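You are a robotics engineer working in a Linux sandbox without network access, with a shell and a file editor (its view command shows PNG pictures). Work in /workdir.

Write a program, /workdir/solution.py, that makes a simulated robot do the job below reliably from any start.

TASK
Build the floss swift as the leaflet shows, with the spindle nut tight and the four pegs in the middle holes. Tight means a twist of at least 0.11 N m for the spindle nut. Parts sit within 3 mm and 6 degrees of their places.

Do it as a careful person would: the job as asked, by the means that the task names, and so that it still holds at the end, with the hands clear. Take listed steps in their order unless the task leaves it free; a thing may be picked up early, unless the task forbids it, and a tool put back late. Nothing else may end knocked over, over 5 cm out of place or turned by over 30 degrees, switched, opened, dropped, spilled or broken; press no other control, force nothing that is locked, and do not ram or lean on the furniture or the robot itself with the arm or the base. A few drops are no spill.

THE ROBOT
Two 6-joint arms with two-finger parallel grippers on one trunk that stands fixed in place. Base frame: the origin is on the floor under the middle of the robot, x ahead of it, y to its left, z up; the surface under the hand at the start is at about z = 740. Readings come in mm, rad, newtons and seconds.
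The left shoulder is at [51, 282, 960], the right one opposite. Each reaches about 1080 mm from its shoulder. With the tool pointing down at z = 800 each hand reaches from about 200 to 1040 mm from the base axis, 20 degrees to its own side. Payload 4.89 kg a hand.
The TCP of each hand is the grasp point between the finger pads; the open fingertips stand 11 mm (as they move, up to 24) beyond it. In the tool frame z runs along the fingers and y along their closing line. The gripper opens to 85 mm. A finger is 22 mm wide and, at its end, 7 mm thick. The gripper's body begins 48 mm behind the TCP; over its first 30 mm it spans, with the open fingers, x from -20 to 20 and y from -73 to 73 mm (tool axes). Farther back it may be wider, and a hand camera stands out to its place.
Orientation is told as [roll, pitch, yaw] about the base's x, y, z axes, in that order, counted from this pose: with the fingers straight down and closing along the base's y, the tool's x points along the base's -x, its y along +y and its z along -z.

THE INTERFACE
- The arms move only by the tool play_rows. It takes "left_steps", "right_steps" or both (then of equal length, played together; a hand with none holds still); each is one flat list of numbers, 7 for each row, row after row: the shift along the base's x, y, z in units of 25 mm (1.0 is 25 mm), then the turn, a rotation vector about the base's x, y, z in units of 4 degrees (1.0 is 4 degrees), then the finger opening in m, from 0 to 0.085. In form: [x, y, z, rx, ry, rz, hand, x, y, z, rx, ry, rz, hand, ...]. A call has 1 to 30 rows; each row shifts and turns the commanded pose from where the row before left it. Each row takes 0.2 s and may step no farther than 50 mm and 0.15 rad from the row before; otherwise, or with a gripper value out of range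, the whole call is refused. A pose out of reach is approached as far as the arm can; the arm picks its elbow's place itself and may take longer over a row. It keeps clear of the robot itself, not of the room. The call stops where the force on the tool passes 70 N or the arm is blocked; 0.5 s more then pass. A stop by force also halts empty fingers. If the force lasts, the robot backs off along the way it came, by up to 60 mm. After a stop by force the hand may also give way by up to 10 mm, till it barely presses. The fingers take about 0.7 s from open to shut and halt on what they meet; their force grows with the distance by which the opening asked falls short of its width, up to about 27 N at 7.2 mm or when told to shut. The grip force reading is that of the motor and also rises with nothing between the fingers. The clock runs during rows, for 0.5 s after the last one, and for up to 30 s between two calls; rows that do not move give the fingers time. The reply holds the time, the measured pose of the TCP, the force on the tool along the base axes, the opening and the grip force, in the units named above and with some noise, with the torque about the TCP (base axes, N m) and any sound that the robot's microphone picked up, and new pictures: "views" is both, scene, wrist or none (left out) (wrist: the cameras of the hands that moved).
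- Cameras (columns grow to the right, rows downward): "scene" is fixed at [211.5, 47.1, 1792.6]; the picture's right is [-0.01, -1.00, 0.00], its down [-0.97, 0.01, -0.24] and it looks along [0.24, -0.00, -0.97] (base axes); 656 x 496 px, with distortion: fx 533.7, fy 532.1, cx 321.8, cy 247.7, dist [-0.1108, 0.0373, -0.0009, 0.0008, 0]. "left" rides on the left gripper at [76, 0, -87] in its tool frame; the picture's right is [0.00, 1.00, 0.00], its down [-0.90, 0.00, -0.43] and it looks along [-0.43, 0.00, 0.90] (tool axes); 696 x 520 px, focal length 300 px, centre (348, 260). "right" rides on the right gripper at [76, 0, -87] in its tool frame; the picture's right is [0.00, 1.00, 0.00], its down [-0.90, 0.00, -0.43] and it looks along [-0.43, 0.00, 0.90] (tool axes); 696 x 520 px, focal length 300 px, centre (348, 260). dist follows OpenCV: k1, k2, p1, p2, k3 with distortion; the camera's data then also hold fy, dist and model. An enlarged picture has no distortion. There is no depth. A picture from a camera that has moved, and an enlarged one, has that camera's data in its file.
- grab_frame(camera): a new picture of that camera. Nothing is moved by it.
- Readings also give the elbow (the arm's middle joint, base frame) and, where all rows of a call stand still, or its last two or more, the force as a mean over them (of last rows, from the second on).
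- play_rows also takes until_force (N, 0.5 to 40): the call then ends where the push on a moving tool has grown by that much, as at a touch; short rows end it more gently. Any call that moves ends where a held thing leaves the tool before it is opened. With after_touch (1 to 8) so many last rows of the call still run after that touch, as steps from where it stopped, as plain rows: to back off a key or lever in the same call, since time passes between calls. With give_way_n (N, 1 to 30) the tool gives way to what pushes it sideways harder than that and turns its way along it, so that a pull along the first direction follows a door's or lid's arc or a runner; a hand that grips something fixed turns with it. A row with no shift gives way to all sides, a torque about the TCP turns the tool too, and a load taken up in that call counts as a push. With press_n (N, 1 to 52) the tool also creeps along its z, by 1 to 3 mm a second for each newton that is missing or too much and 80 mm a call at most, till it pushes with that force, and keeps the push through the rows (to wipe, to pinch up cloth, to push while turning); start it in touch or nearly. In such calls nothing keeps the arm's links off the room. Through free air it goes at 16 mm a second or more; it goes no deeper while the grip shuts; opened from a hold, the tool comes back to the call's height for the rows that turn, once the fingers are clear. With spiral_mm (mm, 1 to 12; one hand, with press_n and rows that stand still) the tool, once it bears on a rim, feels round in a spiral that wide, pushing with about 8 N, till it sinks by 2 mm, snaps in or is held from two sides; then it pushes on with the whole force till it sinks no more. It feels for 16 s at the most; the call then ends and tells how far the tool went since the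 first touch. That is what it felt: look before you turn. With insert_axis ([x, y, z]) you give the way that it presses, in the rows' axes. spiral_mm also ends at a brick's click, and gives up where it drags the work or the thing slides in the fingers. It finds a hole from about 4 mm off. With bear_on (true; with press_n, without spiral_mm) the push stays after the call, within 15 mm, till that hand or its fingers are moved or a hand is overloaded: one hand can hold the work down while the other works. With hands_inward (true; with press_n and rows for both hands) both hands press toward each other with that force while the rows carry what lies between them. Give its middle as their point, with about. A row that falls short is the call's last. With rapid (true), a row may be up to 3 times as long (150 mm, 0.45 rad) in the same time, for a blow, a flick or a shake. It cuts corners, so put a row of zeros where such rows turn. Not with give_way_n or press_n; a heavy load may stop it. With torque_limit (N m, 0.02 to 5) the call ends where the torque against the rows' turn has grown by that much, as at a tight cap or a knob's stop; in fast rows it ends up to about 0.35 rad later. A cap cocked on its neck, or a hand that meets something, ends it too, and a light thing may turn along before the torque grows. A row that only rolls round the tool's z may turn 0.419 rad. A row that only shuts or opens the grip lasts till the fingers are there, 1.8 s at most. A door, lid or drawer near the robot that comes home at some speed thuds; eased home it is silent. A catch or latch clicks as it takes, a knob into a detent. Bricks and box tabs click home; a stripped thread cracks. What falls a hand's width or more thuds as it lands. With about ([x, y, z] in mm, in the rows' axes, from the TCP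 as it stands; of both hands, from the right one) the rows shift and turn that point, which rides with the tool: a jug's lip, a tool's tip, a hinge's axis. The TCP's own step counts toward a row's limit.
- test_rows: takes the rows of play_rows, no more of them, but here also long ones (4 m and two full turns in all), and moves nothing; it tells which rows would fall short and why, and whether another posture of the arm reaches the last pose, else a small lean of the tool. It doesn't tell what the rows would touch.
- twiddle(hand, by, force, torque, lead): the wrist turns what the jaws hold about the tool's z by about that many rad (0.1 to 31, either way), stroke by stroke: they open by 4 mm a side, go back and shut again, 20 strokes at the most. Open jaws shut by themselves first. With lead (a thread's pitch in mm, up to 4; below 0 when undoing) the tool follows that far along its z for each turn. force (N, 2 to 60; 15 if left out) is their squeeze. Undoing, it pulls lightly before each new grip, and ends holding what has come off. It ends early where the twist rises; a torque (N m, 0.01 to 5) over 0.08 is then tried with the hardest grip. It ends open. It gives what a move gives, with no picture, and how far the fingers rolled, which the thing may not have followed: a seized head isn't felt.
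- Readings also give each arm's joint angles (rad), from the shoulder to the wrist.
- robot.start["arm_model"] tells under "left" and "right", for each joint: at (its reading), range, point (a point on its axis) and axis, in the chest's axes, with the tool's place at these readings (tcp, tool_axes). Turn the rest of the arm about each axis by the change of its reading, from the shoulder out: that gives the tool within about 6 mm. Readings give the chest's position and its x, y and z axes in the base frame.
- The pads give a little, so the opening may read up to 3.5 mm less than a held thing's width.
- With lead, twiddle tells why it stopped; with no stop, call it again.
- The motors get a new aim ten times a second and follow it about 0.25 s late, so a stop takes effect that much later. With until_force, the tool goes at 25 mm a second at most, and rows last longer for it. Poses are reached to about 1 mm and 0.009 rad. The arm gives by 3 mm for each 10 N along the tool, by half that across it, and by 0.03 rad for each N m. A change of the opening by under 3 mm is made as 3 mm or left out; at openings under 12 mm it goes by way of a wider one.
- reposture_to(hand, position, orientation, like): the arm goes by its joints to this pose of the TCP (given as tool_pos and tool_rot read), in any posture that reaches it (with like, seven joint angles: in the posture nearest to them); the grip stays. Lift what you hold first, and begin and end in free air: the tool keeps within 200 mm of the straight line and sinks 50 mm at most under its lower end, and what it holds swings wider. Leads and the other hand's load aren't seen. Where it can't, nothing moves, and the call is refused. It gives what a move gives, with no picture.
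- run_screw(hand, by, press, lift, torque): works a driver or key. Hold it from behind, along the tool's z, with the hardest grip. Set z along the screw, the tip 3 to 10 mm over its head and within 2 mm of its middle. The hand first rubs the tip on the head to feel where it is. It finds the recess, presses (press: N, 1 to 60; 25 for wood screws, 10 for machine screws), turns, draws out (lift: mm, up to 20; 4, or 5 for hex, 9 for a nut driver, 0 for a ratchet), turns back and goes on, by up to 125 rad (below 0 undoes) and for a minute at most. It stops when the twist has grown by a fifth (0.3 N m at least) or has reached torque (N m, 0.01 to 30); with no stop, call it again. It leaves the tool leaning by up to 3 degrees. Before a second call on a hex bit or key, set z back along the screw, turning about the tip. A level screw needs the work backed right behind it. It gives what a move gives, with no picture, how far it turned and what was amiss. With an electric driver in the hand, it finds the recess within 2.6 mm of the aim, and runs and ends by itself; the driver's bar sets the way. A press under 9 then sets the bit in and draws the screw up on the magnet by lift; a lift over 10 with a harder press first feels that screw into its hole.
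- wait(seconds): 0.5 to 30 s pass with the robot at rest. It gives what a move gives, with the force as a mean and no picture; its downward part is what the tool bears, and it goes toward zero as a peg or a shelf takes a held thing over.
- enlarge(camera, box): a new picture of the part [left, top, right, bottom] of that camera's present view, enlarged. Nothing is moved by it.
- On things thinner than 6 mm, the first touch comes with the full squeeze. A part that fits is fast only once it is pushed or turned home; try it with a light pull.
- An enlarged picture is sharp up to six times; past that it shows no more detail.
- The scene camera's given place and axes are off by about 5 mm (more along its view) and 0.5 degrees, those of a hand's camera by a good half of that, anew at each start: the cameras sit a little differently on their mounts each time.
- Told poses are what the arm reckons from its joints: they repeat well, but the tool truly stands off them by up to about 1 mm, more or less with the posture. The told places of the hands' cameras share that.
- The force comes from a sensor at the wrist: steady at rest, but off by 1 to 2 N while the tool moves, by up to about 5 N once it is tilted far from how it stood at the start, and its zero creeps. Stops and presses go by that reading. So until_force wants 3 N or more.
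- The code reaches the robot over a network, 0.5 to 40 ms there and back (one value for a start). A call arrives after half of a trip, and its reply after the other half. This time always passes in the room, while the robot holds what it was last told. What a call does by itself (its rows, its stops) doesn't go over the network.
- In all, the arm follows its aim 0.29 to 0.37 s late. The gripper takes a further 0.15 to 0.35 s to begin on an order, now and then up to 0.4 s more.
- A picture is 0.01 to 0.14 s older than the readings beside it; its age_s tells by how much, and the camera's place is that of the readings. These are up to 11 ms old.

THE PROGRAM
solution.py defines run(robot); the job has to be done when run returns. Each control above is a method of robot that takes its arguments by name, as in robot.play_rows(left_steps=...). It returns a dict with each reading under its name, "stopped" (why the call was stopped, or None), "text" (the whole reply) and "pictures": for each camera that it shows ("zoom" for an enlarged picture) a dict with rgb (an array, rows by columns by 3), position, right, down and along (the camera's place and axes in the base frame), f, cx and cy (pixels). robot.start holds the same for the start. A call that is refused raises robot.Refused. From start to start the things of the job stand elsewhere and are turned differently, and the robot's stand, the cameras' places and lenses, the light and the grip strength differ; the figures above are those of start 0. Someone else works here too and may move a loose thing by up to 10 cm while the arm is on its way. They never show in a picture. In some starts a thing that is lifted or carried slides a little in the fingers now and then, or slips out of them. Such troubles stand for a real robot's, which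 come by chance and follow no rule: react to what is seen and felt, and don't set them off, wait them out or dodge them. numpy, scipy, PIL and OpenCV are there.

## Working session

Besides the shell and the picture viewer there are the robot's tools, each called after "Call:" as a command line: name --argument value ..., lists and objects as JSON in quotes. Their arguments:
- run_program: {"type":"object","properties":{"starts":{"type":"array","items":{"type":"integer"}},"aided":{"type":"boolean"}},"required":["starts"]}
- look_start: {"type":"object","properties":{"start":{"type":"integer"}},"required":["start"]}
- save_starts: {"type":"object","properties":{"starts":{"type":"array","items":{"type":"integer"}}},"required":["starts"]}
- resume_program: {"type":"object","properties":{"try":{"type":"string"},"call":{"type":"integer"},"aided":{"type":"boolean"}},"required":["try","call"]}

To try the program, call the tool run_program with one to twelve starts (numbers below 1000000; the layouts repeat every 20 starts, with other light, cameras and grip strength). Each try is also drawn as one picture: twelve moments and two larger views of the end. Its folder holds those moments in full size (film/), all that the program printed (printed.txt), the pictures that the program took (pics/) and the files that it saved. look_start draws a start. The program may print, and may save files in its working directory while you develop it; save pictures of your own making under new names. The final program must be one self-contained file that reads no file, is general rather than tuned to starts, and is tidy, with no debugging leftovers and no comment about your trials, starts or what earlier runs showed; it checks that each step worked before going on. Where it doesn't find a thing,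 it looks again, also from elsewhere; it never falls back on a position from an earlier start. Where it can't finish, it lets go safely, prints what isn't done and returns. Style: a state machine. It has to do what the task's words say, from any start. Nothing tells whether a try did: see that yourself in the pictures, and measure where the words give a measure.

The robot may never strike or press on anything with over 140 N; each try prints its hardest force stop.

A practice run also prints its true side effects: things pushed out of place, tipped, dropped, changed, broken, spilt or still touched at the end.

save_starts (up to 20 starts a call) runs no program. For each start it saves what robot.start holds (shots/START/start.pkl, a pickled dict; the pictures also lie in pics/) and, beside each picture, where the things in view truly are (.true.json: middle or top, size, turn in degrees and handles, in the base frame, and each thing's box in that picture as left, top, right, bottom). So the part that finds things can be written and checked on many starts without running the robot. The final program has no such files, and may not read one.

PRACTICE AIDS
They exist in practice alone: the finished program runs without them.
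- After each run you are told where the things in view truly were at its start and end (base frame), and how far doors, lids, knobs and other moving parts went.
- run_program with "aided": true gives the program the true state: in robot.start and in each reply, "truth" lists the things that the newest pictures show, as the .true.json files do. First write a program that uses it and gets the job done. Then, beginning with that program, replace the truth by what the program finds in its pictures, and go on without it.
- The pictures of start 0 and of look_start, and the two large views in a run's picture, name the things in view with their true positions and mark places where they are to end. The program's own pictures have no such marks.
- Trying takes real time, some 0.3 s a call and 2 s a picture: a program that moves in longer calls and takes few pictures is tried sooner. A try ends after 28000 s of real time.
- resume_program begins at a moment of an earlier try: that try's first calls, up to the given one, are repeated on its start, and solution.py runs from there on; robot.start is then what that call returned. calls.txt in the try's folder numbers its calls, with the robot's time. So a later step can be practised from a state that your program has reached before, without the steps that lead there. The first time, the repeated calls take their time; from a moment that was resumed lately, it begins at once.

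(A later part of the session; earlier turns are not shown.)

```bash
cd /workdir; cat src/c_vision.py src/d_finding.py
```

```text
# ------------------------------------------------------------------------------------ vision

CAMERA_MOUNT = pose((76.2, 0, -86.6), -25.5 * DEGREE * Y) @ pose(turn=90 * DEGREE * Z)
COLOUR_AXES = np.float32([[0.3, 0.5, 0.2], [0.8, 0, -0.8], [-0.4, 0.8, -0.4]])


class View:
    """A picture of a hand's camera, as log brightness, red against blue and green against both."""

    def __init__(self, picture, tool, mount, opening, cast=(0, 0, 0)):
        self.tool, self.camera = tool, tool @ mount
        self.eye = self.camera[:3, 3]
        self.focal, self.centre = picture['f'], np.array([picture['cx'], picture['cy']]) - 0.5
        rgb = picture['rgb'].astype(np.float32) + 16
        self.plain = cv2.transform(rgb, COLOUR_AXES)
        self.image = cv2.transform(np.log(rgb), COLOUR_AXES) - np.float32(cast)
        self.size = np.array(self.image.shape[1::-1])
        self.hand = gripper(round(opening)).at(tool)

    def project(self, points):
        local = (points - self.eye) @ self.camera[:3, :3]
        return local[..., :2] * (self.focal / np.maximum(local[..., 2:], 1.0)) + self.centre

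    def pixel_size(self, points):
        return (points - self.eye) @ self.camera[:3, 2] / self.focal

    def covers(self, points, border=4):
        pixels = self.project(points)
        return ((pixels > border) & (pixels < self.size - 1 - border)).all(-1)

    def read(self, points, image=None):
        pixels = self.project(points).astype(np.float32)
        image = self.image if image is None else image
        return cv2.remap(image, pixels, None, cv2.INTER_LINEAR, borderMode=cv2.BORDER_REPLICATE)

    def cast(self):
        """The colour of the brighter half of the picture, which is taken for grey."""
        pixels = self.image[::4, ::4].reshape(-1, 3)
        return np.median(pixels[pixels[:, 0] > np.median(pixels[:, 0])], 0) * (0, 1, 1)

    def tinted(self, tint, masks):
        """How much each pixel has of a tint, from 0 to 1; none where one of the solids is."""
        bright, red, green = cv2.split(cv2.GaussianBlur(self.image, (0, 0), 0.8))
        share = {'wood': lambda: ramp(red, 0.08, 0.18) * ramp(green, 0.16, 0.1) * ramp(green, -0.25, -0.15),
                 'brass': lambda: ramp(red, 0.2, 0.4) * ramp(green, 0.07, 0.14),
                 'purple': lambda: ramp(green, -0.12, -0.22),
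                 'white': lambda: ramp(bright - np.median(bright), 0, 0.6) * ramp(red, 0.3, 0.15)}[tint]()
        for solid in masks:
            hull = cv2.convexHull(self.project(solid.skin(50.0)).astype(np.int32))
            cv2.fillConvexPoly(share, hull, 0)
        return share


class Trace:
    """The visible edge samples of a shape in one view, in the shape's own frame."""

    def __init__(self, view, shape, at, others, margin):
        samples, edges = shape.outline(carry(inverse(at), view.eye))
        keep = view.covers(carry(at, samples[:, :3]))
        samples, edges = samples[keep], edges[keep]
        points = carry(at, samples[:, :3])
        keep = ~shape.solids.at(at).hide(view.eye, points, -0.12)
        samples, edges, points = samples[keep], edges[keep], points[keep]
        if others is not None and len(points):
            before = points + (4 * margin + 1) * unit(view.eye - points)
            around = (others + view.hand).near(np.r_[points, [view.eye]], margin)
            keep = ~(around.hide(view.eye, before, margin) | around.hide(view.eye, points, -0.6))
            samples, edges = samples[keep], edges[keep]
        self.view, self.samples, self.edges = view, samples, edges
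        self.weights = np.minimum(1, np.sqrt(12 / np.bincount(edges, minlength=1)[edges]))

    def place(self, at):
        """The samples' points, their directions along the edge and those across it."""
        points, along = carry(at, self.samples[:, :3]), self.samples[:, 3:] @ at[:3, :3].T
        return points, along, unit(np.cross(along, points - self.view.eye))

    def scan(self, at, reach):
        """Looks across each edge for steps of colour and keeps their offsets and strengths."""
        self.points, along, self.across = self.place(at)
        self.pixel = self.view.pixel_size(self.points)
        step = np.maximum(0.7 * self.pixel, reach / 14)[:, None]
        offsets = np.arange(-16, 17) * step
        lines = self.points[:, None] + offsets[..., None] * self.across[:, None]
        aside = (along * np.minimum(1.5 * step, 1.2 * self.pixel[:, None] + 0.2))[:, None]
        colour = sum(self.view.read(lines + k * aside, self.view.plain) for k in (-1, 0, 1))
        change = norm(colour[:, 2:] - colour[:, :-2], axis=2) / colour[:, 8:-8, :1].mean(1)
        before, here, after = change[:, :-2], change[:, 1:-1], change[:, 2:]
        peak = (here >= before) & (here > after)
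        bend = np.minimum(before - 2 * here + after, -1e-6)
        self.offsets = offsets[:, 2:-2] + step * np.clip((before - after) / (2 * bend), -1, 1)
        contrast = np.maximum(here - np.quantile(change, 0.3, axis=1)[:, None], 0)
        noise = 0.015 + 1.5 * np.median(change)
        self.strengths = peak * contrast ** 2 / (contrast ** 2 + noise ** 2)
        self.strengths *= 0.6 + 0.4 * contrast / (contrast + 0.3)

    def match(self, at, spread):
        """For each sample: its point, the offset to the likeliest step and the trust in that."""
        points = carry(at, self.samples[:, :3])
        gaps = self.offsets - ((points - self.points) * self.across).sum(1)[:, None]
        spread = np.maximum(spread, 0.8 * self.pixel)[:, None]
        trust = self.strengths * np.exp(-0.5 * (gaps / spread) ** 2)
        rows, best = np.arange(len(points)), trust.argmax(1)
        return points, gaps[rows, best], trust[rows, best]


class Fit:
    """A shape's pose, with the share of its visible edges that the pictures bear out."""

    def __init__(self, at, quality=0.0, seen=0.0):
        self.at, self.quality, self.seen = at, quality, seen

    @property
    def merit(self):
        return self.quality * self.seen / (self.seen + 15)


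def sweep(views, shape, starts, reach, others):
    """Slides each start level to where its edges meet most contrast; gives them best first."""
    grain = max(1.0, reach / 7, min(view.pixel_size(starts[0][:3, 3]) for view in views))
    steps = np.arange(-round(reach / grain), round(reach / grain) + 1) * grain
    shifts = np.stack(np.meshgrid(steps, steps), -1).reshape(-1, 2)
    scores, mass = np.zeros((len(starts), len(shifts))), np.full((len(starts), 1), 10.0)
    for view in views:
        blur = max(0.7 * grain / max(view.pixel_size(starts[0][:3, 3]), 0.02), 0.5)
        image, traces = cv2.GaussianBlur(view.image, (0, 0), min(blur, 12)), {}
        for k, start in enumerate(starts):
            attitude = tuple(np.round(4 * start[:3, :3]).flat)
            if attitude not in traces:
                traces[attitude] = Trace(view, shape, start, others, 1.0)
            trace = traces[attitude]
            if len(trace.samples) < 8:
                continue
            every = 1 + len(trace.samples) // 160
            points, _, across = (part[::every] for part in trace.place(start))
            pixels = view.project(points)
            moves = np.stack([view.project(points + axis) - pixels for axis in (X, Y)], 1)
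            middles = pixels[:, None] + shifts @ moves
            aside = (view.project(points + grain * across) - pixels)[:, None]
            sides = [cv2.remap(image, (middles + way * aside).astype(np.float32), None,
                               cv2.INTER_LINEAR, borderMode=cv2.BORDER_REPLICATE) for way in (-1, 1)]
            change = norm(sides[0] - sides[1], axis=2)
            scores[k] += every * trace.weights[::every] @ (change / (change + 0.15))
            mass[k] += trace.weights.sum()
    scores = scores / mass - 0.01 * (norm(shifts, axis=1) / max(reach, 1)) ** 2
    return [nudged(starts[k], (*shifts[scores[k].argmax()], 0)) for k in np.argsort(-scores.max(1))], grain


def refine(views, shape, start, slack, others, reach=2.0, expected=None, axes=np.eye(3)):
    """Draws a shape's edges onto those in the pictures.

    slack tells how far the pose may stray from the expected one: three shifts in mm and three
    turns in degrees, along the given axes.
    """
    expected = start if expected is None else expected
    frame = np.kron(np.eye(2), axes)
    stiffness = frame @ np.diag((np.array(slack) * np.repeat([1, DEGREE], 3)) ** -2.0) @ frame.T
    at = start
    for span in (reach, max(reach / 3, 0.6), 0.5):
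        traces = [Trace(view, shape, at, others, 0.6 + span / 3) for view in views]
        traces = [trace for trace in traces if len(trace.samples) >= 6]
        if not traces:
            return Fit(at)
        for trace in traces:
            trace.scan(at, span)
        for spread in span * np.array([0.7, 0.5, 0.35, 0.25]):
            stray = np.r_[at[:3, 3] - expected[:3, 3], turn_between(expected, at)]
            normal, pull = stiffness.copy(), -stiffness @ stray
            for trace in traces:
                points, gaps, trust = trace.match(at, spread)
                rows = np.c_[trace.across, np.cross(points - at[:3, 3], trace.across)]
                weights = trust * trace.weights / (0.1 ** 2 + trace.pixel ** 2 + (spread / 2) ** 2)
                normal += rows.T @ (rows * weights[:, None])
                pull += rows.T @ (weights * gaps)
            step = np.linalg.solve(normal, pull)
            at = nudged(at, step[:3], step[3:])
    seen = sum(trace.weights.sum() for trace in traces)
    borne = sum(trace.weights @ np.minimum(1, trace.match(at, 0.25)[2] / 0.6) for trace in traces)
    return Fit(at, borne / seen, seen)


def match(views, shape, starts, reach, slack, others, tries=3, axes=np.eye(3)):
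    """The best fit that is reached from the most promising of some unlike starts."""
    ranked, grain = sweep(views, shape, starts, reach, others)
    chosen = []
    for start in ranked:
        if not any(abs(start[2, 3] - other[2, 3]) < 1 and norm(turn_between(start, other)) < 0.3
                   for other in chosen):
            chosen.append(start)
    fits = [refine(views, shape, start, slack, others, 1.5 * grain + 0.5, axes=axes) for start in chosen[:tries]]
    return max(fits, key=lambda fit: fit.merit)


def calibrate(picture, opening):
    """The camera's true pose on the hand, from where the pads and the palm appear."""
    view, shape, fits = View(picture, np.eye(4), CAMERA_MOUNT, opening), hand_marks(opening), []
    for depth in np.arange(-10, 11, 2.0):
        (start,), _ = sweep([view], shape, [pose(depth * Z)], 7.0, None)
        fits.append(refine([view], shape, start, (4, 4, 5, 0.4, 0.4, 0.4), None, 1.5, np.eye(4)))
    fit = max(fits, key=lambda fit: fit.merit)
    return Fit(inverse(fit.at) @ CAMERA_MOUNT, fit.quality, fit.seen)


# ----------------------------------------------------------------------------------- finding

CELL = 3.0
LYING_FLAT = (5, 5, 0.5, 0.03, 0.03, 3)


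class Thing:
    """A shape at a pose."""

    def __init__(self, shape, at):
        self.shape, self.at = shape, at

    @property
    def place(self):
        return self.at[:3, 3]

    @property
    def solids(self):
        return self.shape.solids.at(self.at)

    @property
    def points(self):
        return carry(self.at, self.shape.points)


def solids_of(things):
    return sum((thing.solids for thing in things), Solids())


def yawed(sides, step, offsets):
    return [[pose(turn=(yaw + offset) * DEGREE * Z) @ side for offset in offsets for side in sides]
            for yaw in range(0, 180, step)]


@lru_cache(maxsize=None)
def postures(shape, lying):
    """The ways in which a shape may stand or lie, in groups that look alike from above."""
    if shape is PEG:
        return yawed([pose(turn=way * 90 * DEGREE * Y) for way in (-1, 1)], 15, (0, -5, 5)) if lying else [[pose()]]
    if lying:
        return []
    if shape.is_round:
        tilted = [pose(turn=tilt * DEGREE * level(way * DEGREE))
                  for tilt, step in ((22, 45), (50, 30), (90, 20)) for way in range(0, 360, step)]
        return [[pose()] + tilted + [OVER] * (shape is NUT)]
    return yawed({BOARD: [pose(), AROUND], SPINDLE_FOOT: [pose()]}.get(shape, [pose(), OVER]), 5, (0, -1.7, 1.7))


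def rest_height(shape, at):
    """How high a shape's origin lies above what bears it; a standing peg rests on its shoulder."""
    height = -(shape.points @ at[2, :3]).min()
    if shape is BOARD:
        return height + 9
    return height - PEG_STEM if shape is PEG and at[2, 2] > 0.9 else height


@lru_cache(maxsize=None)
def stencils(shape, lying, group):
    """Level cuts through a shape: each one's height, and weights for its inside and its rim."""
    at = postures(shape, lying)[group][0]
    points, cuts = carry(at, shape.points), []
    xs, ys = (CELL * np.arange(-n, n + 1) for n in (np.abs(points[:, :2]).max(0) / CELL).astype(int) + 4)
    for height in (-20, 0, 20) if np.ptp(points[:, 2]) > 50 else (0,):
        grid = np.stack(np.meshgrid(xs, ys, height), -1).reshape(-1, 3)
        gap = shape.bulk.at(at).distances(grid).min(0).reshape(len(ys), len(xs))
        inside, rim = gap < 0, (gap > 4) & (gap < 10)
        cuts.append((height, np.float32(inside / inside.sum() - rim / rim.sum())))
    return cuts


def spots(view, shape, known, area, count):
    """The places where a view's colours look most like the shape, with postures and scores."""
    share = view.tinted(shape.tint, sum((thing.shape.bulk.at(thing.at) for thing in known
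                                         if thing.shape.tint == shape.tint), Solids()))
    reach = 1.25 * (view.eye[2] - TABLE_TOP)
    span = np.arange(-reach, reach, CELL)
    grid = np.stack(np.meshgrid(view.eye[0] + span, view.eye[1] + span, 0), -1)[:, :, 0]
    inside = area.distances(grid.reshape(-1, 3) + TABLE_TOP * Z).reshape(grid.shape[:2]) <= 0

    @lru_cache(maxsize=None)
    def ground(z):
        return view.read(grid + z * Z, share) * view.covers(grid + z * Z, 0)

    for lying in (False, True):
        groups = postures(shape, lying)
        heights = [round(TABLE_TOP + 9 - carry(turns[0], shape.points)[:, 2].min()) for turns in groups]
        scores = np.array([np.mean([cv2.filter2D(ground(height + rise), -1, weights)
                                    for rise, weights in stencils(shape, lying, group)], 0)
                           for group, height in enumerate(heights)] + [0 * ground(TABLE_TOP)])
        score = scores.max(0) * inside
        for _ in range(count):
            row, column = np.unravel_index(score.argmax(), score.shape)
            if score[row, column] < (0.1 if shape.tint == 'white' else 0.4):
                break
            group = scores[:, row, column].argmax()
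            place = grid[row, column] + heights[group] * Z
            yield place, groups[group], score[row, column]
            outline = carry(pose(place) @ groups[group][0], shape.points)[:, :2] - grid[0, 0, :2]
            outline = cv2.convexHull(np.int32(outline / CELL))
            cv2.fillConvexPoly(score, outline, 0)
            cv2.polylines(score, [outline], True, 0, 4)


def resting(eye, place, shape, turns, ground):
    """The poses along a line of sight in which the shape would be borne by the ground."""
    starts = []
    for top in np.unique(np.round(ground.tops())):
        poses = [nudged(turn, eye + (place - eye) * (top + rest_height(shape, turn) - eye[2]) / (place[2] - eye[2]))
                 for turn in turns]
        sole = carry(poses[0], shape.points) * (1, 1, 0) + top * Z
        below, above = ((ground.near(sole, 6).distances(sole + rise * Z) < 0).any(0).mean() for rise in (-3, 4))
        if below > above + 0.05 and above < 0.2:
            starts += poses
    return starts


def search(views, wanted, known, area):
    """Looks for the wanted shapes in an area, among the known things; gives those that it finds."""
    found = []
    for shape in dict.fromkeys(wanted):
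        things, fits, missing = known + found, [], wanted.count(shape)
        others = solids_of(things)
        slack = (5, 5, 3, 8, 8, 1) if shape.is_round else LYING_FLAT
        for view in views:
            for place, turns, score in spots(view, shape, things, area, missing + 2):
                starts = resting(view.eye, place, shape, turns, others + TABLE)
                if starts:
                    fit = match([view], shape, starts, 9.0, slack, others)
                    if fit.merit > (0.6 if shape.tint in ('wood', 'white') else 0.45):
                        fits.append((fit.merit + 0.6 * score, fit))
        for _, fit in sorted(fits, key=lambda pair: -pair[0]):
            if missing and solids_of(found).clearance(carry(fit.at, 0.6 * shape.points)) > -2:
                found.append(Thing(shape, fit.at))
                missing -= 1
    return found
```

```bash
cd /workdir; cat src/e_hand.py src/f_planning.py; cat dev/hook.py dev/mk.sh dev/lg.py dev/res.py
```

```text
# ------------------------------------------------------------------------------------- hands

DOWN = pose(turn=np.pi * Y)
WIDE_OPEN = 85.0
ROLL_LIMIT = 2.75                   # of the last joint, to either side
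BRISK, CARRYING, CREEPING = 45.0, 18.0, 3.0         # mm a row
TOUCH = 4.0                         # N


class Setback(Exception):
    """Something did not go as it should."""


def attitude(place, yaw, pitch=0.0):
    """A tool pose with the fingers down; a positive pitch raises the camera's side."""
    return pose(place, yaw * Z) @ DOWN @ pose(turn=pitch * Y)


def yaw_of(tool):
    return heading(nudged(tool, turn=swing(tool[:3, 2], -Z)) @ DOWN)


class Hand:
    """One arm with its gripper and camera. load is what it holds, posed in the tool frame."""

    def __init__(self, robot, name):
        self.robot, self.name, self.side = robot, name, 1 if name == 'left' else -1
        self.mount, self.cast, self.load = CAMERA_MOUNT, np.zeros(3), None
        self.note(robot.start)
        self.aim, self.grip = self.tool, WIDE_OPEN

    def note(self, reply):
        place, angles, self.opening, self.force, self.torque = (
            reply[f'{self.name}_{key}']
            for key in ('tool_pos', 'tool_rot', 'opening', 'wrist_force', 'wrist_torque'))
        self.tool = pose(place, Rotation.from_euler('xyz', angles).as_rotvec()) @ DOWN

    @property
    def held(self):
        """The load where it now is."""
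        return Thing(self.load.shape, self.tool @ self.load.at)

    def bearing(self, place):
        """The way in which the arm stretches out to a place."""
        x, y = place[0] - 60, place[1] - self.side * 420
        return np.arctan2(y, x) + self.side * np.arcsin(132 / max(np.hypot(x, y), 140))

    def roll(self, tool):
        return wrap(yaw_of(tool) - self.bearing(tool[:3, 3]))

    def wrist(self, tool):
        """The middle of the joint at the end of the forearm."""
        across = level(self.bearing(tool[:3, 3]) + np.pi / 2)
        return carry(tool, -242 * Z) + 100 * unit(np.cross(across, tool[:3, 2]))

    def path(self, first, last, pace, spin=0.14):
        """Poses along a straight line, with the wrist rolling the way that its joint allows."""
        rolls = np.array([self.roll(first), self.roll(last)])
        tilts = np.array([swing(-Z, tool[:3, 2]) for tool in (first, last)])
        places = np.array([first[:3, 3], last[:3, 3]])
        yaws = rolls + [self.bearing(place) for place in places]
        turn = abs(yaws[1] - yaws[0]) * 1.03 + norm(tilts[1] - tilts[0])
        count = int(max(norm(places[1] - places[0]) / pace, turn / spin)) + 1
        shares = [np.array([1 - share, share]) for share in np.arange(1, count + 1) / count]
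        return [pose(share @ places, share @ tilts) @ attitude((0, 0, 0), share @ yaws) for share in shares]

    def rows(self, poses):
        rows = [[*(last[:3, 3] - first[:3, 3]) / 25, *turn_between(first, last) / (4 * DEGREE), self.grip / 1000]
                for first, last in zip([self.aim] + poses, poses)]
        return {f'{self.name}_steps': np.round(rows, 6).ravel().tolist()}

    def reaches(self, tool):
        poses = self.path(self.aim, tool, 80.0, 0.4)
        return 'every row is in reach' in self.robot.test_rows(**self.rows(poses))['text']

    def play(self, poses, **limits):
        """Goes through the poses; gives False if one of the limits ended that early."""
        for first in range(0, len(poses), 30):
            part = poses[first:first + 30]
            reply = self.robot.play_rows(**self.rows(part), **limits)
            self.note(reply)
            self.aim = self.tool if reply['stopped'] else part[-1]
            if reply['stopped']:
                if 'asked' not in reply['stopped']:
                    raise Setback(reply['stopped'])
                return False
        return True

    def move(self, *goals, pace=None):
        """Goes from goal to goal through free air, and comes to rest."""
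        poses = [self.aim]
        for goal in goals:
            if not np.allclose(goal, poses[-1], atol=1e-3):
                poses += self.path(poses[-1], goal, pace or (CARRYING if self.load else BRISK)) + [goal]
        self.play(poses[1:])

    def reckon(self):
        """Counts the next moves from where the tool really is."""
        self.aim = self.tool

    def steady(self, goal, point):
        """Brings a point that rides with the tool exactly to where it is in the goal pose.

        The arm rounds steps of under a millimetre, so each correction goes out and back.
        """
        for share in (1, 0.8, 0.6, 0.6, 0.6, 0.6, 0.6, 0.6):
            miss = point - carry(self.tool @ inverse(goal), point)
            if norm(miss[:2]) < 0.25 and abs(miss[2]) < 1.5:
                break
            target = nudged(self.aim, share * miss)
            self.play([nudged(target, (1.7, 1.7, 2)), target])

    def feel(self, goal, force=TOUCH):
        """Creeps straight down to a goal's height until something is touched; gives what is left."""
        self.play(self.path(self.aim, raised(self.aim, goal[2, 3] - self.tool[2, 3]), CREEPING), until_force=force)
        return self.tool[2, 3] - goal[2, 3]

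    def set_fingers(self, opening):
        self.grip = min(opening, WIDE_OPEN)
        self.play([self.aim])

    def let_go(self, opening):
        self.load = None
        self.set_fingers(opening)
        self.reckon()

    def look(self, points=None):
        """A new view, enlarged round the given points."""
        if points is None:
            picture = self.robot.grab_frame(camera=self.name)['pictures'][self.name]
        else:
            picture = self.enlarge(points)
        return View(picture, self.tool, self.mount, self.opening, self.cast)

    def enlarge(self, points):
        whole = self.robot.start['pictures'][self.name]
        size = np.array(whole['rgb'].shape[1::-1])
        local = carry(inverse(self.tool @ self.mount), points)
        pixels = whole['f'] * local[:, :2] / np.maximum(local[:, 2:], 1) + (whole['cx'], whole['cy'])
        pixels = np.clip(pixels, 0, size)
        half = size / 2 * np.clip(((np.ptp(pixels, axis=0) + 40) / size).max(), 1 / 6, 0.98)
        middle = np.clip((pixels.min(0) + pixels.max(0)) / 2, half, size - half)
        corners = np.r_[middle - half, middle + half].round(2).tolist()
        return self.robot.enlarge(camera=self.name, box=corners)['pictures']['zoom']

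    def calibrate(self):
        """Learns the camera's place and colour cast; gives whether the fingers were made out."""
        marks = np.concatenate(hand_marks(self.opening).edges)[:, :3]
        fit = calibrate(self.enlarge(carry(self.tool, marks)), self.opening)
        if fit.quality > 0.8:
            self.mount = fit.at
        self.cast = self.cast + self.look().cast()
        return fit.quality > 0.8


# ---------------------------------------------------------------------------------- planning

Choice = namedtuple('Choice', 'cost tool opening width')
AMPLE = 5.0                         # mm of room that are as good as any more
YAWS = np.arange(-180, 180, 15) * DEGREE


def room_for(hand, choice, obstacles, thing=Solids()):
    """The room that a hand has at a choice's pose and on its way straight down to it."""
    opened, shut = (carry(choice.tool, hand_points(round(gap))) for gap in (choice.opening, choice.width))
    if (abs(hand.roll(choice.tool)) > ROLL_LIMIT or obstacles.clearance(hand.wrist(choice.tool)[None], 70) < 70
            or obstacles.clearance(shut, 1.0) < 0.5):
        return 0.0
    around = (obstacles + thing).near(opened, 45)
    if around.clearance(opened, 1.0) < 0.5:
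        return 0.0
    return min(around.clearance(opened + rise * Z, AMPLE) for rise in (AMPLE, 15, 28, 45))


def best_choice(hand, choices, obstacles, thing=Solids()):
    """The cheapest choice that leaves the hand room, if there is one."""
    best, worth = None, -np.inf
    for choice in sorted(choices, key=lambda choice: choice.cost):
        if AMPLE - choice.cost <= worth:
            break
        room = room_for(hand, choice, obstacles, thing)
        if room > 1 and room - choice.cost > worth and hand.reaches(choice.tool):
            best, worth = choice, room - choice.cost
    return best


def awkwardness(tool):
    """Grows as the camera turns away from the robot and as the tool leans."""
    return abs(yaw_of(tool)) / 2 + lean(tool)


def bar_holds(bar, distances):
    """Ways to take a bar across its width, with the camera over its middle."""
    up = np.sign(bar.at[2, 2])
    for rank, distance in enumerate(distances):
        for way in (-1, 1):
            turn = np.diag([-way, way * up, -up, 1])
            depths = bar.shape.height / 2 - np.array([2.5, 6.5, 9.5])
            yield 3 * rank, bar.at @ pose(way * distance * X) @ turn, bar.shape.width, depths


def round_holds(thing):
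    """Ways to take a round thing across its axis, leaning the hand toward the top of it."""
    shape, axis = thing.shape, thing.at[:3, 2]
    is_level = lean(thing.at) < 8 * DEGREE
    middle, width, depths = {HUB: (0, HUB.width, (7, 2)), WASHER: (0, WASHER.width, (2.5, 1.2)),
                             NUT: (2, NUT.width, (5.5, 3.5, 1))}.get(shape, (30, PEG.width, (14,)))
    is_fallen = shape is PEG and lean(thing.at) > 30 * DEGREE
    for yaw in YAWS if is_level else np.arctan2(axis[1], axis[0]) + np.array([0, np.pi]):
        tilt = np.arctan2(-axis @ level(yaw), axis[2])
        aligned = 0 if is_level else np.clip(-wrap(tilt, np.pi), -30 * DEGREE, 50 * DEGREE)
        pitches = [0] if is_level and (axis[2] > 0 or shape in (HUB, WASHER)) else \
            [aligned, *np.array([-30, -22, -10, 0, 20, 40]) * DEGREE]
        for pitch in pitches:
            if is_fallen:
                middle, width, depths = 6, 14.9, (np.array([6, 4.5, 3]) - 9.2 * abs(np.sin(pitch))) / np.cos(pitch)
            askew = wrap(tilt + pitch, np.pi if shape in (HUB, WASHER) else 2 * np.pi)
            cost = 4 * abs(askew) + 6 * (askew < -32 * DEGREE) + 6 * (askew > 63 * DEGREE)
            yield cost, attitude(carry(thing.at, middle * Z), yaw, pitch), width, depths


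def grasps(holds):
    """Each hold at several depths, and with the fingers wide or close by the thing."""
    for cost, middle, width, depths in holds:
        for rank, depth in enumerate(depths):
            for extra, spare, aside in ((0, 22, 0), (1, 11, 0), (1, 14, 5.3), (1, 14, -5.3)):
                tool = middle @ pose((0, aside, depth - fingertip(width)))
                yield Choice(cost + awkwardness(tool) + 1.5 * rank + extra, tool, width + spare, width)


def placings(hand, seat, width, radial=None):
    """Ways to bring a hand's load to a seat; radial is a line along which the fingers should open."""
    shape = hand.load.shape
    turns = [pose(turn=yaw * Z) for yaw in YAWS] if shape.is_round else [pose(), AROUND]
    if shape in (HUB, WASHER):
        turns += [turn @ OVER for turn in turns]
    for turn in turns:
        tool = seat @ turn @ inverse(hand.load.at)
        cost = awkwardness(tool) + norm(turn_between(hand.aim, tool)) / 2 - 3 * tool[2, 0]
        if radial is not None:
            cost += 6 * norm(np.cross(radial, tool[:3, 1]))
        if -tool[2, 2] > np.cos((25 if shape is NUT else 66) * DEGREE):
            yield Choice(cost, tool, width + 13, width)


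def layings(hand, places, obstacles):
    """Ways to put a hand's load down at some places so that it stays, at best the right way up."""
    load = hand.load
    rests = {PEG: {90: 0}, NUT: {0: 0, 90: 3, 180: 6}}.get(load.shape, {0: 0, 180: 0})
    for pitch in np.arange(-30, 61, 5) * DEGREE:
        tilt = np.arccos(np.clip((attitude((0, 0, 0), 0, pitch) @ load.at)[2, 2], -1, 1)) / DEGREE
        cost = min(extra + (abs(tilt - rest) / 8) ** 2 for rest, extra in rests.items())
        for rank, place in enumerate(places if cost < 10 else []):
            for yaw in np.array([90, -90, 45, -45, 0]) * DEGREE:
                tool = attitude((0, 0, 0), yaw, pitch)
                points = carry(tool, load.points)
                tool = nudged(tool, place - points.mean(0) * (1, 1, 0) + (1 - points[:, 2].min()) * Z)
                if obstacles.clearance(carry(tool, load.points) + 10 * Z, 10) >= 10:
                    for drop in (0, 3, 6):
                        yield Choice(cost + rank / 2 + drop / 3 + abs(np.cos(yaw)), raised(tool, drop),
                                     hand.opening + 13, hand.opening)


def way_out(thing, obstacles):
    """The level shift along a free path that gives a thing most room."""
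    points = thing.points
    around = obstacles.only(obstacles.tops() > points[:, 2].min() + 3)
    ways = [distance * level(yaw) for distance in (20, 40, 60) for yaw in YAWS]
    least = min(around.clearance(points), 0) - 0.5
    return max(ways, key=lambda way: around.clearance(points + way) - norm(way) / 5
               - 100 * any(around.clearance(points + share * way) < least for share in (0.1, 0.3, 0.6)))


def body_points(hand):
    """Points on a hand and its load, in the tool frame."""
    points = hand_points(round(max(hand.opening, hand.grip)))
    return np.r_[points, hand.load.points] if hand.load else points


def is_clear(hand, tools, obstacles, margin):
    points = body_points(hand)
    return all(obstacles.clearance(carry(tool, points), margin) >= margin for tool in tools)


def route(hand, goal, obstacles):
    """Up, across and down to a goal, no higher than it takes to pass over everything."""
    ends = hand.aim, goal
    lowest = [carry(end, body_points(hand))[:, 2].min() for end in ends]
    for height in TABLE_TOP + np.arange(48, 400, 12):
        first, last = (raised(end, max(0, height - low)) for end, low in zip(ends, lowest))
        if is_clear(hand, [first] + hand.path(first, last, 25.0, 0.2), obstacles, 10):
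            return first, last, goal
    raise Setback('there is no free way')


def viewpoint(hand, tool, marks, obstacles):
    """The pose moved aside just so far that neither hand nor load hides the marks."""
    blind = gripper(round(hand.opening)) + hand.load.solids
    for distance in (16, 26, 38, 50):
        for angle in np.array([180, 135, 225, 90, 270, 0]) * DEGREE:
            aside = nudged(tool, distance * level(yaw_of(tool) + np.pi + angle))
            eye = carry(aside, hand.mount[:3, 3])
            if not blind.at(aside).hide(eye, marks, 1.5).any() and is_clear(hand, [aside], obstacles, 5):
                return aside
    return raised(tool, 25)




# ---- development logging
import pickle as _pk, time as _tm, traceback as _tb
_S = dict(n=0, t=0.0, truth=[], views=0)
_NAMES = {'feet':'cross foot','spindle foot':'spindle foot','cross foot':'cross foot','arm':'swift arm','hub':'wooden hub','washer':'nylon washer','spindle nut':'spindle nut','peg':'swift peg'}
def _log(*a):
    with open('log.txt', 'a') as f: print(*a, file=f)
def _f(v, n=1): return '[' + ' '.join('%.*f' % (n, x) for x in v) + ']'
class _Robot:
    def __init__(s, r): s.r = r; s.start = r.start; s.Refused = r.Refused
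    def __getattr__(s, name):
        def call(**k):
            r = getattr(s.r, name)(**k); _S['n'] += 1; _S['t'] = r.get('time_s', _S['t'])
            if 'truth' in r and r.get('pictures'): _S['truth'] = r['truth']
            if name == 'play_rows':
                h = 'left' if 'left_steps' in k else 'right'
                heard = [l for l in r['text'].split('\n') if l.startswith('heard')]
                _log('   c%d t%.1f %s n%d' % (_S['n'], _S['t'], h[0], len(k[h + '_steps']) // 7), _f(r[h + '_tool_pos']), _f(np.degrees(r[h + '_tool_rot'])), 'F', _f(r[h + '_wrist_force']), 'Tz %.2f' % r[h + '_wrist_torque'][2], 'o', r[h + '_opening'], 'g', r[h + '_grip_force'], *[a for a in k if 'steps' not in a], 'STOP ' + (r['stopped'][11:17] if 'asked' in r['stopped'] else r['stopped'][:90]) if r['stopped'] else '', *heard)
            if name == 'test_rows' and 'every row' not in r['text']: _log('   test', r['text'][:200].replace('\n', ' '))
            return r
        return call
_play = Hand.play
def _pl(self, poses, **k):
    r = _play(self, poses, **k)
    if poses and r: _log('        e', _f(self.tool[:3, 3] - poses[-1][:3, 3]), _f(np.degrees(turn_between(poses[-1], self.tool))))
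    return r
Hand.play = _pl
_view_init = View.__init__
def _vi(self, picture, tool, mount, opening, cast=(0, 0, 0)):
    _view_init(self, picture, tool, mount, opening, cast); self.n = _S['n']
    _pk.dump((picture, tool, mount, opening, cast, _S['truth']), open('v%03d.pkl' % _S['n'], 'wb'))
View.__init__ = _vi
_match = match
def match(views, shape, starts, reach, slack, others, tries=3, axes=np.eye(3)):
    t = _tm.process_time(); fit = _match(views, shape, starts, reach, slack, others, tries, axes)
    if _S.get('quiet'): return fit
    _S['m'] = _S.get('m', 0) + 1
    _pk.dump(([v.n for v in views], shape.name, starts, reach, slack, (others.poses, others.halves, others.rounds), tries, axes, fit.at), open('m%03d.pkl' % _S['m'], 'wb'))
    T = [np.array(x['centre']) - (33 * Z if shape is SPINDLE_FOOT else 0) for x in _S['truth'] if x['name'] == _NAMES.get(shape.name)]
    e = 'err ' + _f(min((fit.at[:3, 3] - c for c in T), key=norm)) if T else ''
    _log('      m%d' % _S['m'], shape.name, 'v', [v.n for v in views], 'merit %.2f seen %d' % (fit.merit, fit.seen), _f(fit.at[:3, 3]), 'tilt', _f(np.degrees(swing(np.copysign(Z, fit.at[2, 2]), fit.at[:3, 2]))[:2]), 'up' if fit.at[2, 2] > 0 else 'dn', 'yaw %.1f' % np.degrees(heading(fit.at)), 'd', _f(fit.at[:3, 3] - starts[0][:3, 3]), e, '%.2fs' % (_tm.process_time() - t))
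    return fit
_search = search
def search(views, wanted, known, area):
    _S['quiet'] = 1; t = _tm.process_time(); found = _search(views, wanted, known, area); _S['quiet'] = 0
    _log('      search v', [v.n for v in views], len(wanted), '%.1fs' % (_tm.process_time() - t), *['%s%s%d' % (x.shape.name[:9], _f(x.place, 0), np.degrees(np.arccos(np.clip(x.at[2, 2], -1, 1)))) for x in found])
    return found
_best = best_choice
def best_choice(hand, choices, obstacles, thing=Solids()):
    t = _tm.process_time(); c = _best(hand, choices, obstacles, thing)
    _log('      choice', c and ('cost %.1f room %.1f' % (c.cost, room_for(hand, c, obstacles, thing)), _f(c.tool[:3, 3]), 'yaw %d pitch %d open %d' % (np.degrees(yaw_of(c.tool)), np.degrees(np.arcsin(c.tool[2, 0])), c.opening)), '%.2fs' % (_tm.process_time() - t))
    return c
def _state(name):
    f = getattr(Builder, name)
    def g(self):
        _log('%s (%s) c%d t%.0f wall %.0f' % (name.upper(), self.step and self.step.name, _S['n'], _S['t'], _tm.time() - _S['w']))
        try: _pk.dump(dict(board=self.board and self.board.at, built={k: v.at for k, v in self.built.items()}, loose=[(x.shape.name, x.at) for x in self.loose], room=vars(self.room), area=vars(getattr(self, 'area', TABLE)), hand=self.hand.name, hands={h.name: (h.aim, h.grip, h.mount, h.cast, h.load and (h.load.shape.name, h.load.at)) for h in (self.left, self.right)}, state=name, more={k: getattr(self, k) for k in ('depth', 'run_down', 'idle_torque') if hasattr(self, k)}, choice=self.choice and tuple(self.choice), thing=self.loose.index(self.thing) if self.thing in self.loose else None), open('s%03d_%s.pkl' % (_S['n'], name), 'wb'))
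        except Exception as e: _log('no dump', e)
        try: return f(self)
        finally: pass
    setattr(Builder, name, g)
for _n in 'locate survey choose approach pick shove align thread insert_peg release set_down start_nut screw tighten true_up inspect finish recover give_up turn_over resume_nut'.split():
    if hasattr(Builder, _n): _state(_n)
_sp = Builder.sight_peg
def _sight(self):
    off, dip = _sp(self); out = unit((self.entry() - self.foot.place) * (1, 1, 0))
    _log('      sight r %.2f t %.2f depth %.1f dip %.1f' % (off @ out, off @ np.cross(Z, out), -off[2], dip)); return off, dip
Builder.sight_peg = _sight
_sb = Builder.setback
def _setback(self, reason):
    _log('SETBACK', reason); return _sb(self, reason)
Builder.setback = _setback
def run(robot):
    _S['w'] = _tm.time()
    try: Builder(_Robot(robot)).run()
    except Exception:
        _log(_tb.format_exc()); raise
    _log('END t%.0f wall %.0f' % (_S['t'], _tm.time() - _S['w']))
#!/bin/bash
cd /workdir; cat src/[a-z]_*.py > solution.py; if [ "$1" != clean ]; then cat dev/hook.py >> solution.py; [ -n "$1" ] && cat dev/$1 >> solution.py; fi; python -c "import solution" && wc -l solution.py
#!/usr/bin/env python
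# lg.py run_start from to  : compact log between call numbers
import sys,re,glob
f=sorted(glob.glob('/workdir/runs/%s*/log.txt'%sys.argv[1]) if '_' not in sys.argv[1] else ['/workdir/runs/%s_start%s/log.txt'%tuple(sys.argv[1].split('_'))])[0]
a=int(sys.argv[2]) if len(sys.argv)>2 else 0; b=int(sys.argv[3]) if len(sys.argv)>3 else 1e9
t=open(f).read().replace('\n        e',' e'); c=0
for l in t.split('\n'):
    m=re.search(r'\bc(\d+) ',l)
    if m: c=int(m.group(1))
    if a<=c<=b:
        l=re.sub(r' +',' ',l).replace('until_force','uf').replace('[0.0 0.0 0.0]','[]').replace('-0.0','0').replace('.0 ',' ').replace('.0]',']')
        print(l[:230])
#!/usr/bin/env python
# res.py RUN_START CALL [extra.py] [state] : builds a solution.py that goes on from a dumped state
import sys,glob,base64,subprocess
run,call=sys.argv[1],int(sys.argv[2])
d='/workdir/runs/%s_start%s/'%tuple(run.split('_'))
fs=sorted(glob.glob(d+'s%03d_%s.pkl'%(call,sys.argv[4] if len(sys.argv)>4 else '*')),key=lambda f:'choose' not in f)
print(fs[0])
code='''
import base64 as _b64
_D = _pk.loads(_b64.b64decode(%r))
_SH = {s.name: s for s in list(globals().values()) if isinstance(s, Shape)}
def _load(robot):
    r = _Robot(robot); _S['n'] = %d; _S['w'] = _tm.time()
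    start = dict(robot.start); start['pictures'] = {}
    for h in ('left', 'right'):
        g = r.grab_frame(camera=h); start['pictures'][h] = g['pictures'][h]
        for k in g:
            if k not in start: start[k] = g[k]
    r.start = start
    b = Builder(r); D = _D
    b.board = Thing(BOARD, D['board'])
    shapes = {s.name: s.shape for s in STEPS}; shapes[FOOT] = SPINDLE_FOOT
    b.built = {k: Thing(shapes[k], v) for k, v in D['built'].items()}
    b.loose = [Thing(_SH[n], at) for n, at in D['loose']]
    b.room = Solids(**D['room']); b.area = Solids(**D['area'])
    for h in (b.left, b.right):
        h.aim, h.grip, h.mount, h.cast, l = D['hands'][h.name]
        h.load = l and Thing(_SH[l[0]], l[1])
    b.hand = getattr(b, D['hand'])
    for k, v in D.get('more', {}).items(): setattr(b, k, v)
    if D.get('choice'): b.choice = Choice(*D['choice'])
    if D.get('thing') is not None: b.thing = b.loose[D['thing']]
    return b
def _go(b):
    b.locate, first = (lambda: getattr(b, _D['state'])), b.locate
    b.run()
def run(robot):
    try: _go(_load(robot))
    except Exception:
        _log(_tb.format_exc()); raise
    _log('END t%%.0f wall %%.0f' %% (_S['t'], _tm.time() - _S['w']))
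'''%(base64.b64encode(open(fs[0],'rb').read()).decode(),call)
if len(sys.argv)>3 and sys.argv[3]!='-': code+=open('/workdir/dev/'+sys.argv[3]).read()
open('/workdir/dev/_res.py','w').write(code)
subprocess.run(['/workdir/dev/mk.sh','_res.py'])
```

```bash
cd /workdir/runs; for d in 031_start*; do echo "== $d"; grep -E "SETBACK|END" $d/log.txt; grep -E "sight" $d/log.txt | awk '{printf "%s/%s/%s/%s  ", $3,$5,$7,$9} END{print ""}'; done
```

```text
== 031_start10
END t536 wall 885
0.34/-0.55/-3.9/-0.2  0.04/0.25/3.5/-0.0  0.02/0.09/5.5/0.2  -0.20/0.15/10.0/0.2  0.23/0.35/14.2/-0.1  0.62/0.26/-4.5/-0.1  0.01/-0.19/3.6/-0.2  -0.01/-0.17/6.1/-0.2  -0.04/-0.10/9.2/0.1  0.06/-0.20/13.7/-0.2  -0.28/0.09/-4.3/0.3  -0.31/-0.17/2.2/1.4  -0.24/-0.36/-2.1/0.3  0.11/-0.50/3.5/-0.1  0.14/-0.42/5.7/0.2  0.14/-0.40/9.6/-0.0  0.16/-0.52/13.8/0.2  -0.20/-0.29/-4.5/0.1  -0.36/0.40/2.3/1.7  -0.17/0.27/-2.4/-0.0  0.28/0.43/3.0/0.4  0.27/0.39/6.1/0.0  0.22/0.41/9.6/0.0  0.21/0.56/13.9/-0.1  
== 031_start11
END t518 wall 832
0.14/0.06/-3.9/-0.3  0.25/0.31/3.2/-0.1  0.28/0.16/6.4/-0.2  0.22/0.08/9.4/-0.1  0.25/0.20/14.3/-0.3  -0.22/0.45/-3.9/-0.1  -0.41/0.17/1.4/2.4  -0.10/0.01/-2.0/0.0  -0.16/-0.08/2.8/0.0  -0.16/0.04/6.0/0.0  -0.17/0.03/9.7/0.0  -0.19/-0.07/13.9/0.1  -0.27/-0.01/-3.8/-0.1  -0.06/-0.34/3.3/0.1  -0.06/-0.21/5.2/-0.0  -0.10/-0.20/10.2/-0.2  -0.10/-0.28/13.6/-0.1  0.00/0.33/-3.8/0.1  -0.00/0.26/3.0/-0.0  -0.01/0.23/6.0/0.1  -0.02/0.16/9.4/0.2  0.00/0.30/14.3/-0.0  
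== 031_start13
SETBACK the arms had to be turned to stand over the feet
END t520 wall 830
-0.34/-0.35/-4.2/-0.1  -0.04/0.12/3.1/0.2  -0.06/0.02/6.1/0.1  -0.05/0.03/9.7/0.1  0.04/0.09/13.5/-0.1  -0.12/0.51/-4.1/-0.0  -0.33/-0.22/1.7/1.7  0.04/-0.04/-2.9/-0.3  -0.13/-0.29/3.4/-0.0  -0.16/-0.14/6.4/-0.0  -0.09/-0.10/9.4/-0.2  -0.07/-0.15/13.7/-0.3  -0.03/0.06/-3.8/-0.1  0.05/-0.18/3.0/-0.2  0.01/-0.09/5.8/0.0  -0.01/-0.11/9.8/-0.1  0.04/-0.21/13.5/-0.0  0.08/-0.24/-3.3/-0.0  0.02/0.28/2.4/0.2  0.08/0.25/3.3/0.2  0.08/0.24/6.2/0.3  0.07/0.27/10.0/-0.1  0.16/0.24/14.0/-0.1  
== 031_start2
SETBACK the arms had to be turned to stand over the feet
END t531 wall 826
-0.17/0.07/-3.5/-0.1  -0.06/0.07/3.0/-0.0  0.00/0.01/5.9/-0.0  0.08/0.04/10.1/0.0  0.01/0.03/13.0/0.0  0.11/-0.25/-4.8/0.1  0.04/-0.18/3.7/0.0  0.07/0.02/5.8/-0.2  0.11/-0.00/9.8/0.1  0.20/-0.01/13.8/-0.0  -0.20/0.24/-4.5/0.2  0.03/-0.36/3.4/0.4  0.01/-0.19/5.9/0.4  0.01/-0.15/10.2/0.4  -0.02/-0.11/13.1/0.4  -0.27/0.12/-3.9/-0.2  0.18/0.23/3.7/-0.0  0.14/0.11/5.7/-0.1  0.19/0.12/10.0/-0.2  0.21/0.14/14.1/0.0  
== 031_start4
SETBACK the cross foot is not where it was expected
SETBACK the arms had to be turned to stand over the feet
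END t515 wall 815
-0.14/-0.03/-4.4/0.1  -0.22/0.12/3.4/0.1  -0.22/0.13/5.8/0.1  -0.21/0.15/9.9/0.1  -0.16/0.27/14.2/0.1  0.39/-0.01/-4.1/-0.1  -0.13/-0.42/2.9/-0.1  -0.16/-0.38/6.0/0.0  -0.10/-0.37/10.2/-0.2  -0.09/-0.42/13.6/-0.4  0.18/-0.40/-4.2/-0.1  0.02/-0.50/3.5/-0.1  0.02/-0.30/5.6/-0.2  -0.06/-0.27/10.1/-0.0  0.01/-0.37/14.1/-0.3  0.52/-0.16/-4.3/-0.1  0.12/0.28/3.1/0.0  0.10/0.19/6.2/-0.0  0.11/0.17/10.2/0.0  0.08/0.25/13.1/-0.0  
== 031_start6
SETBACK the cross foot is not where it was expected
END t539 wall 847
-0.21/0.33/-3.9/-0.1  0.20/-0.63/3.6/-0.1  0.24/-0.52/5.7/-0.2  0.25/-0.50/9.7/-0.3  0.25/-0.53/14.3/0.0  0.09/-0.12/-4.2/-0.0  0.05/0.16/2.9/0.1  0.20/0.13/6.2/-0.2  0.22/0.25/10.1/-0.1  0.18/0.06/13.4/-0.0  -0.02/0.33/-3.9/0.2  0.27/-0.45/3.2/0.2  0.27/-0.44/5.9/0.2  0.26/-0.45/9.6/0.3  0.23/-0.51/14.2/0.2  -0.12/0.09/-4.0/0.5  -0.06/0.31/3.2/0.4  0.01/0.24/6.3/0.1  0.05/0.24/9.2/0.1  0.04/0.45/14.5/0.1  
== 031_start7
SETBACK stopped in row 5 (left hand): the held thing left the tool; the commanded pose is now the measured one
END t516 wall 849
0.02/-0.27/-4.0/0.2  -0.16/-0.22/3.1/0.1  -0.15/-0.02/5.9/-0.0  -0.05/-0.08/9.6/-0.1  -0.08/-0.17/13.6/0.1  -0.12/-0.40/-4.1/-0.0  0.28/0.17/3.3/-0.1  0.28/0.14/5.5/-0.4  0.12/0.06/9.5/-0.0  0.12/0.21/14.0/-0.1  -0.07/0.29/-4.5/-0.1  0.21/-0.46/3.4/0.1  0.23/-0.28/5.1/-0.0  0.15/-0.37/10.3/-0.1  0.15/-0.44/14.1/0.2  0.09/0.16/-3.7/-0.2  0.07/0.37/3.0/-0.2  0.04/0.24/5.9/-0.2  0.05/0.28/10.0/0.0  0.04/0.42/13.7/0.0  
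== 031_start8
END t477 wall 729
0.18/0.22/-4.6/-0.2  0.07/-0.00/4.1/0.0  0.06/-0.00/5.1/-0.1  0.16/-0.03/10.4/0.0  0.07/-0.04/13.4/-0.0  0.16/-0.46/-4.0/-0.1  0.05/0.36/3.7/-0.1  0.07/0.13/5.5/-0.0  0.07/0.13/9.7/-0.1  0.08/0.25/14.6/-0.3  0.02/0.01/-4.4/0.2  -0.18/-0.27/3.5/-0.1  -0.17/-0.17/5.6/0.0  -0.21/-0.11/9.9/0.1  -0.15/-0.26/14.2/-0.1  -0.72/0.17/-3.8/-0.0  -0.22/0.17/3.3/0.0  -0.21/0.06/5.6/-0.2  -0.13/0.05/10.2/-0.0  -0.18/0.17/13.5/-0.0  
```

```bash
cd /workdir/runs; for d in 031_start*; do echo "== $d"; grep -E "^ +m[0-9]+ (feet|spindle foot)|^[A-Z_]+ \(spindle nut" $d/log.txt | sed -E 's/ +/ /g' | awk '/^ m/{for(i=1;i<=NF;i++) if($i=="yaw") printf "%s ", $(i+1); next}{printf "%s ", $1} END{print ""}'; done
```

```text
== 031_start10
90.2 90.0 89.9 90.1 90.1 CHOOSE SURVEY 90.0 CHOOSE APPROACH PICK ALIGN 89.9 THREAD START_NUT SCREW TIGHTEN RELEASE 92.6 92.7 
== 031_start11
90.1 89.7 89.7 89.7 89.5 CHOOSE APPROACH PICK ALIGN 89.7 THREAD START_NUT SCREW TIGHTEN RELEASE 94.6 94.6 
== 031_start13
90.0 90.0 89.9 89.8 90.0 CHOOSE SURVEY 89.8 CHOOSE APPROACH PICK ALIGN 89.9 THREAD START_NUT SCREW TIGHTEN RELEASE 95.9 95.8 95.9 
== 031_start2
90.0 90.2 90.1 90.1 90.3 CHOOSE SURVEY 90.1 CHOOSE APPROACH PICK ALIGN 90.1 THREAD START_NUT SCREW TIGHTEN RELEASE 95.6 95.7 95.6 
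== 031_start4
90.0 90.0 90.1 90.1 90.1 90.1 CHOOSE APPROACH PICK ALIGN 90.1 THREAD START_NUT SCREW TIGHTEN RELEASE 94.3 94.2 94.2 
== 031_start6
90.1 90.1 90.1 90.2 90.1 89.9 CHOOSE APPROACH PICK ALIGN 90.1 THREAD START_NUT SCREW TIGHTEN RELEASE 87.3 87.3 
== 031_start7
90.0 90.0 89.9 89.7 89.8 89.9 CHOOSE APPROACH PICK ALIGN 89.9 THREAD START_NUT SCREW TIGHTEN RELEASE 86.6 86.6 
== 031_start8
90.1 89.9 90.0 90.2 89.9 CHOOSE APPROACH PICK ALIGN 90.0 THREAD START_NUT SCREW TIGHTEN RELEASE 90.2 90.2 
```

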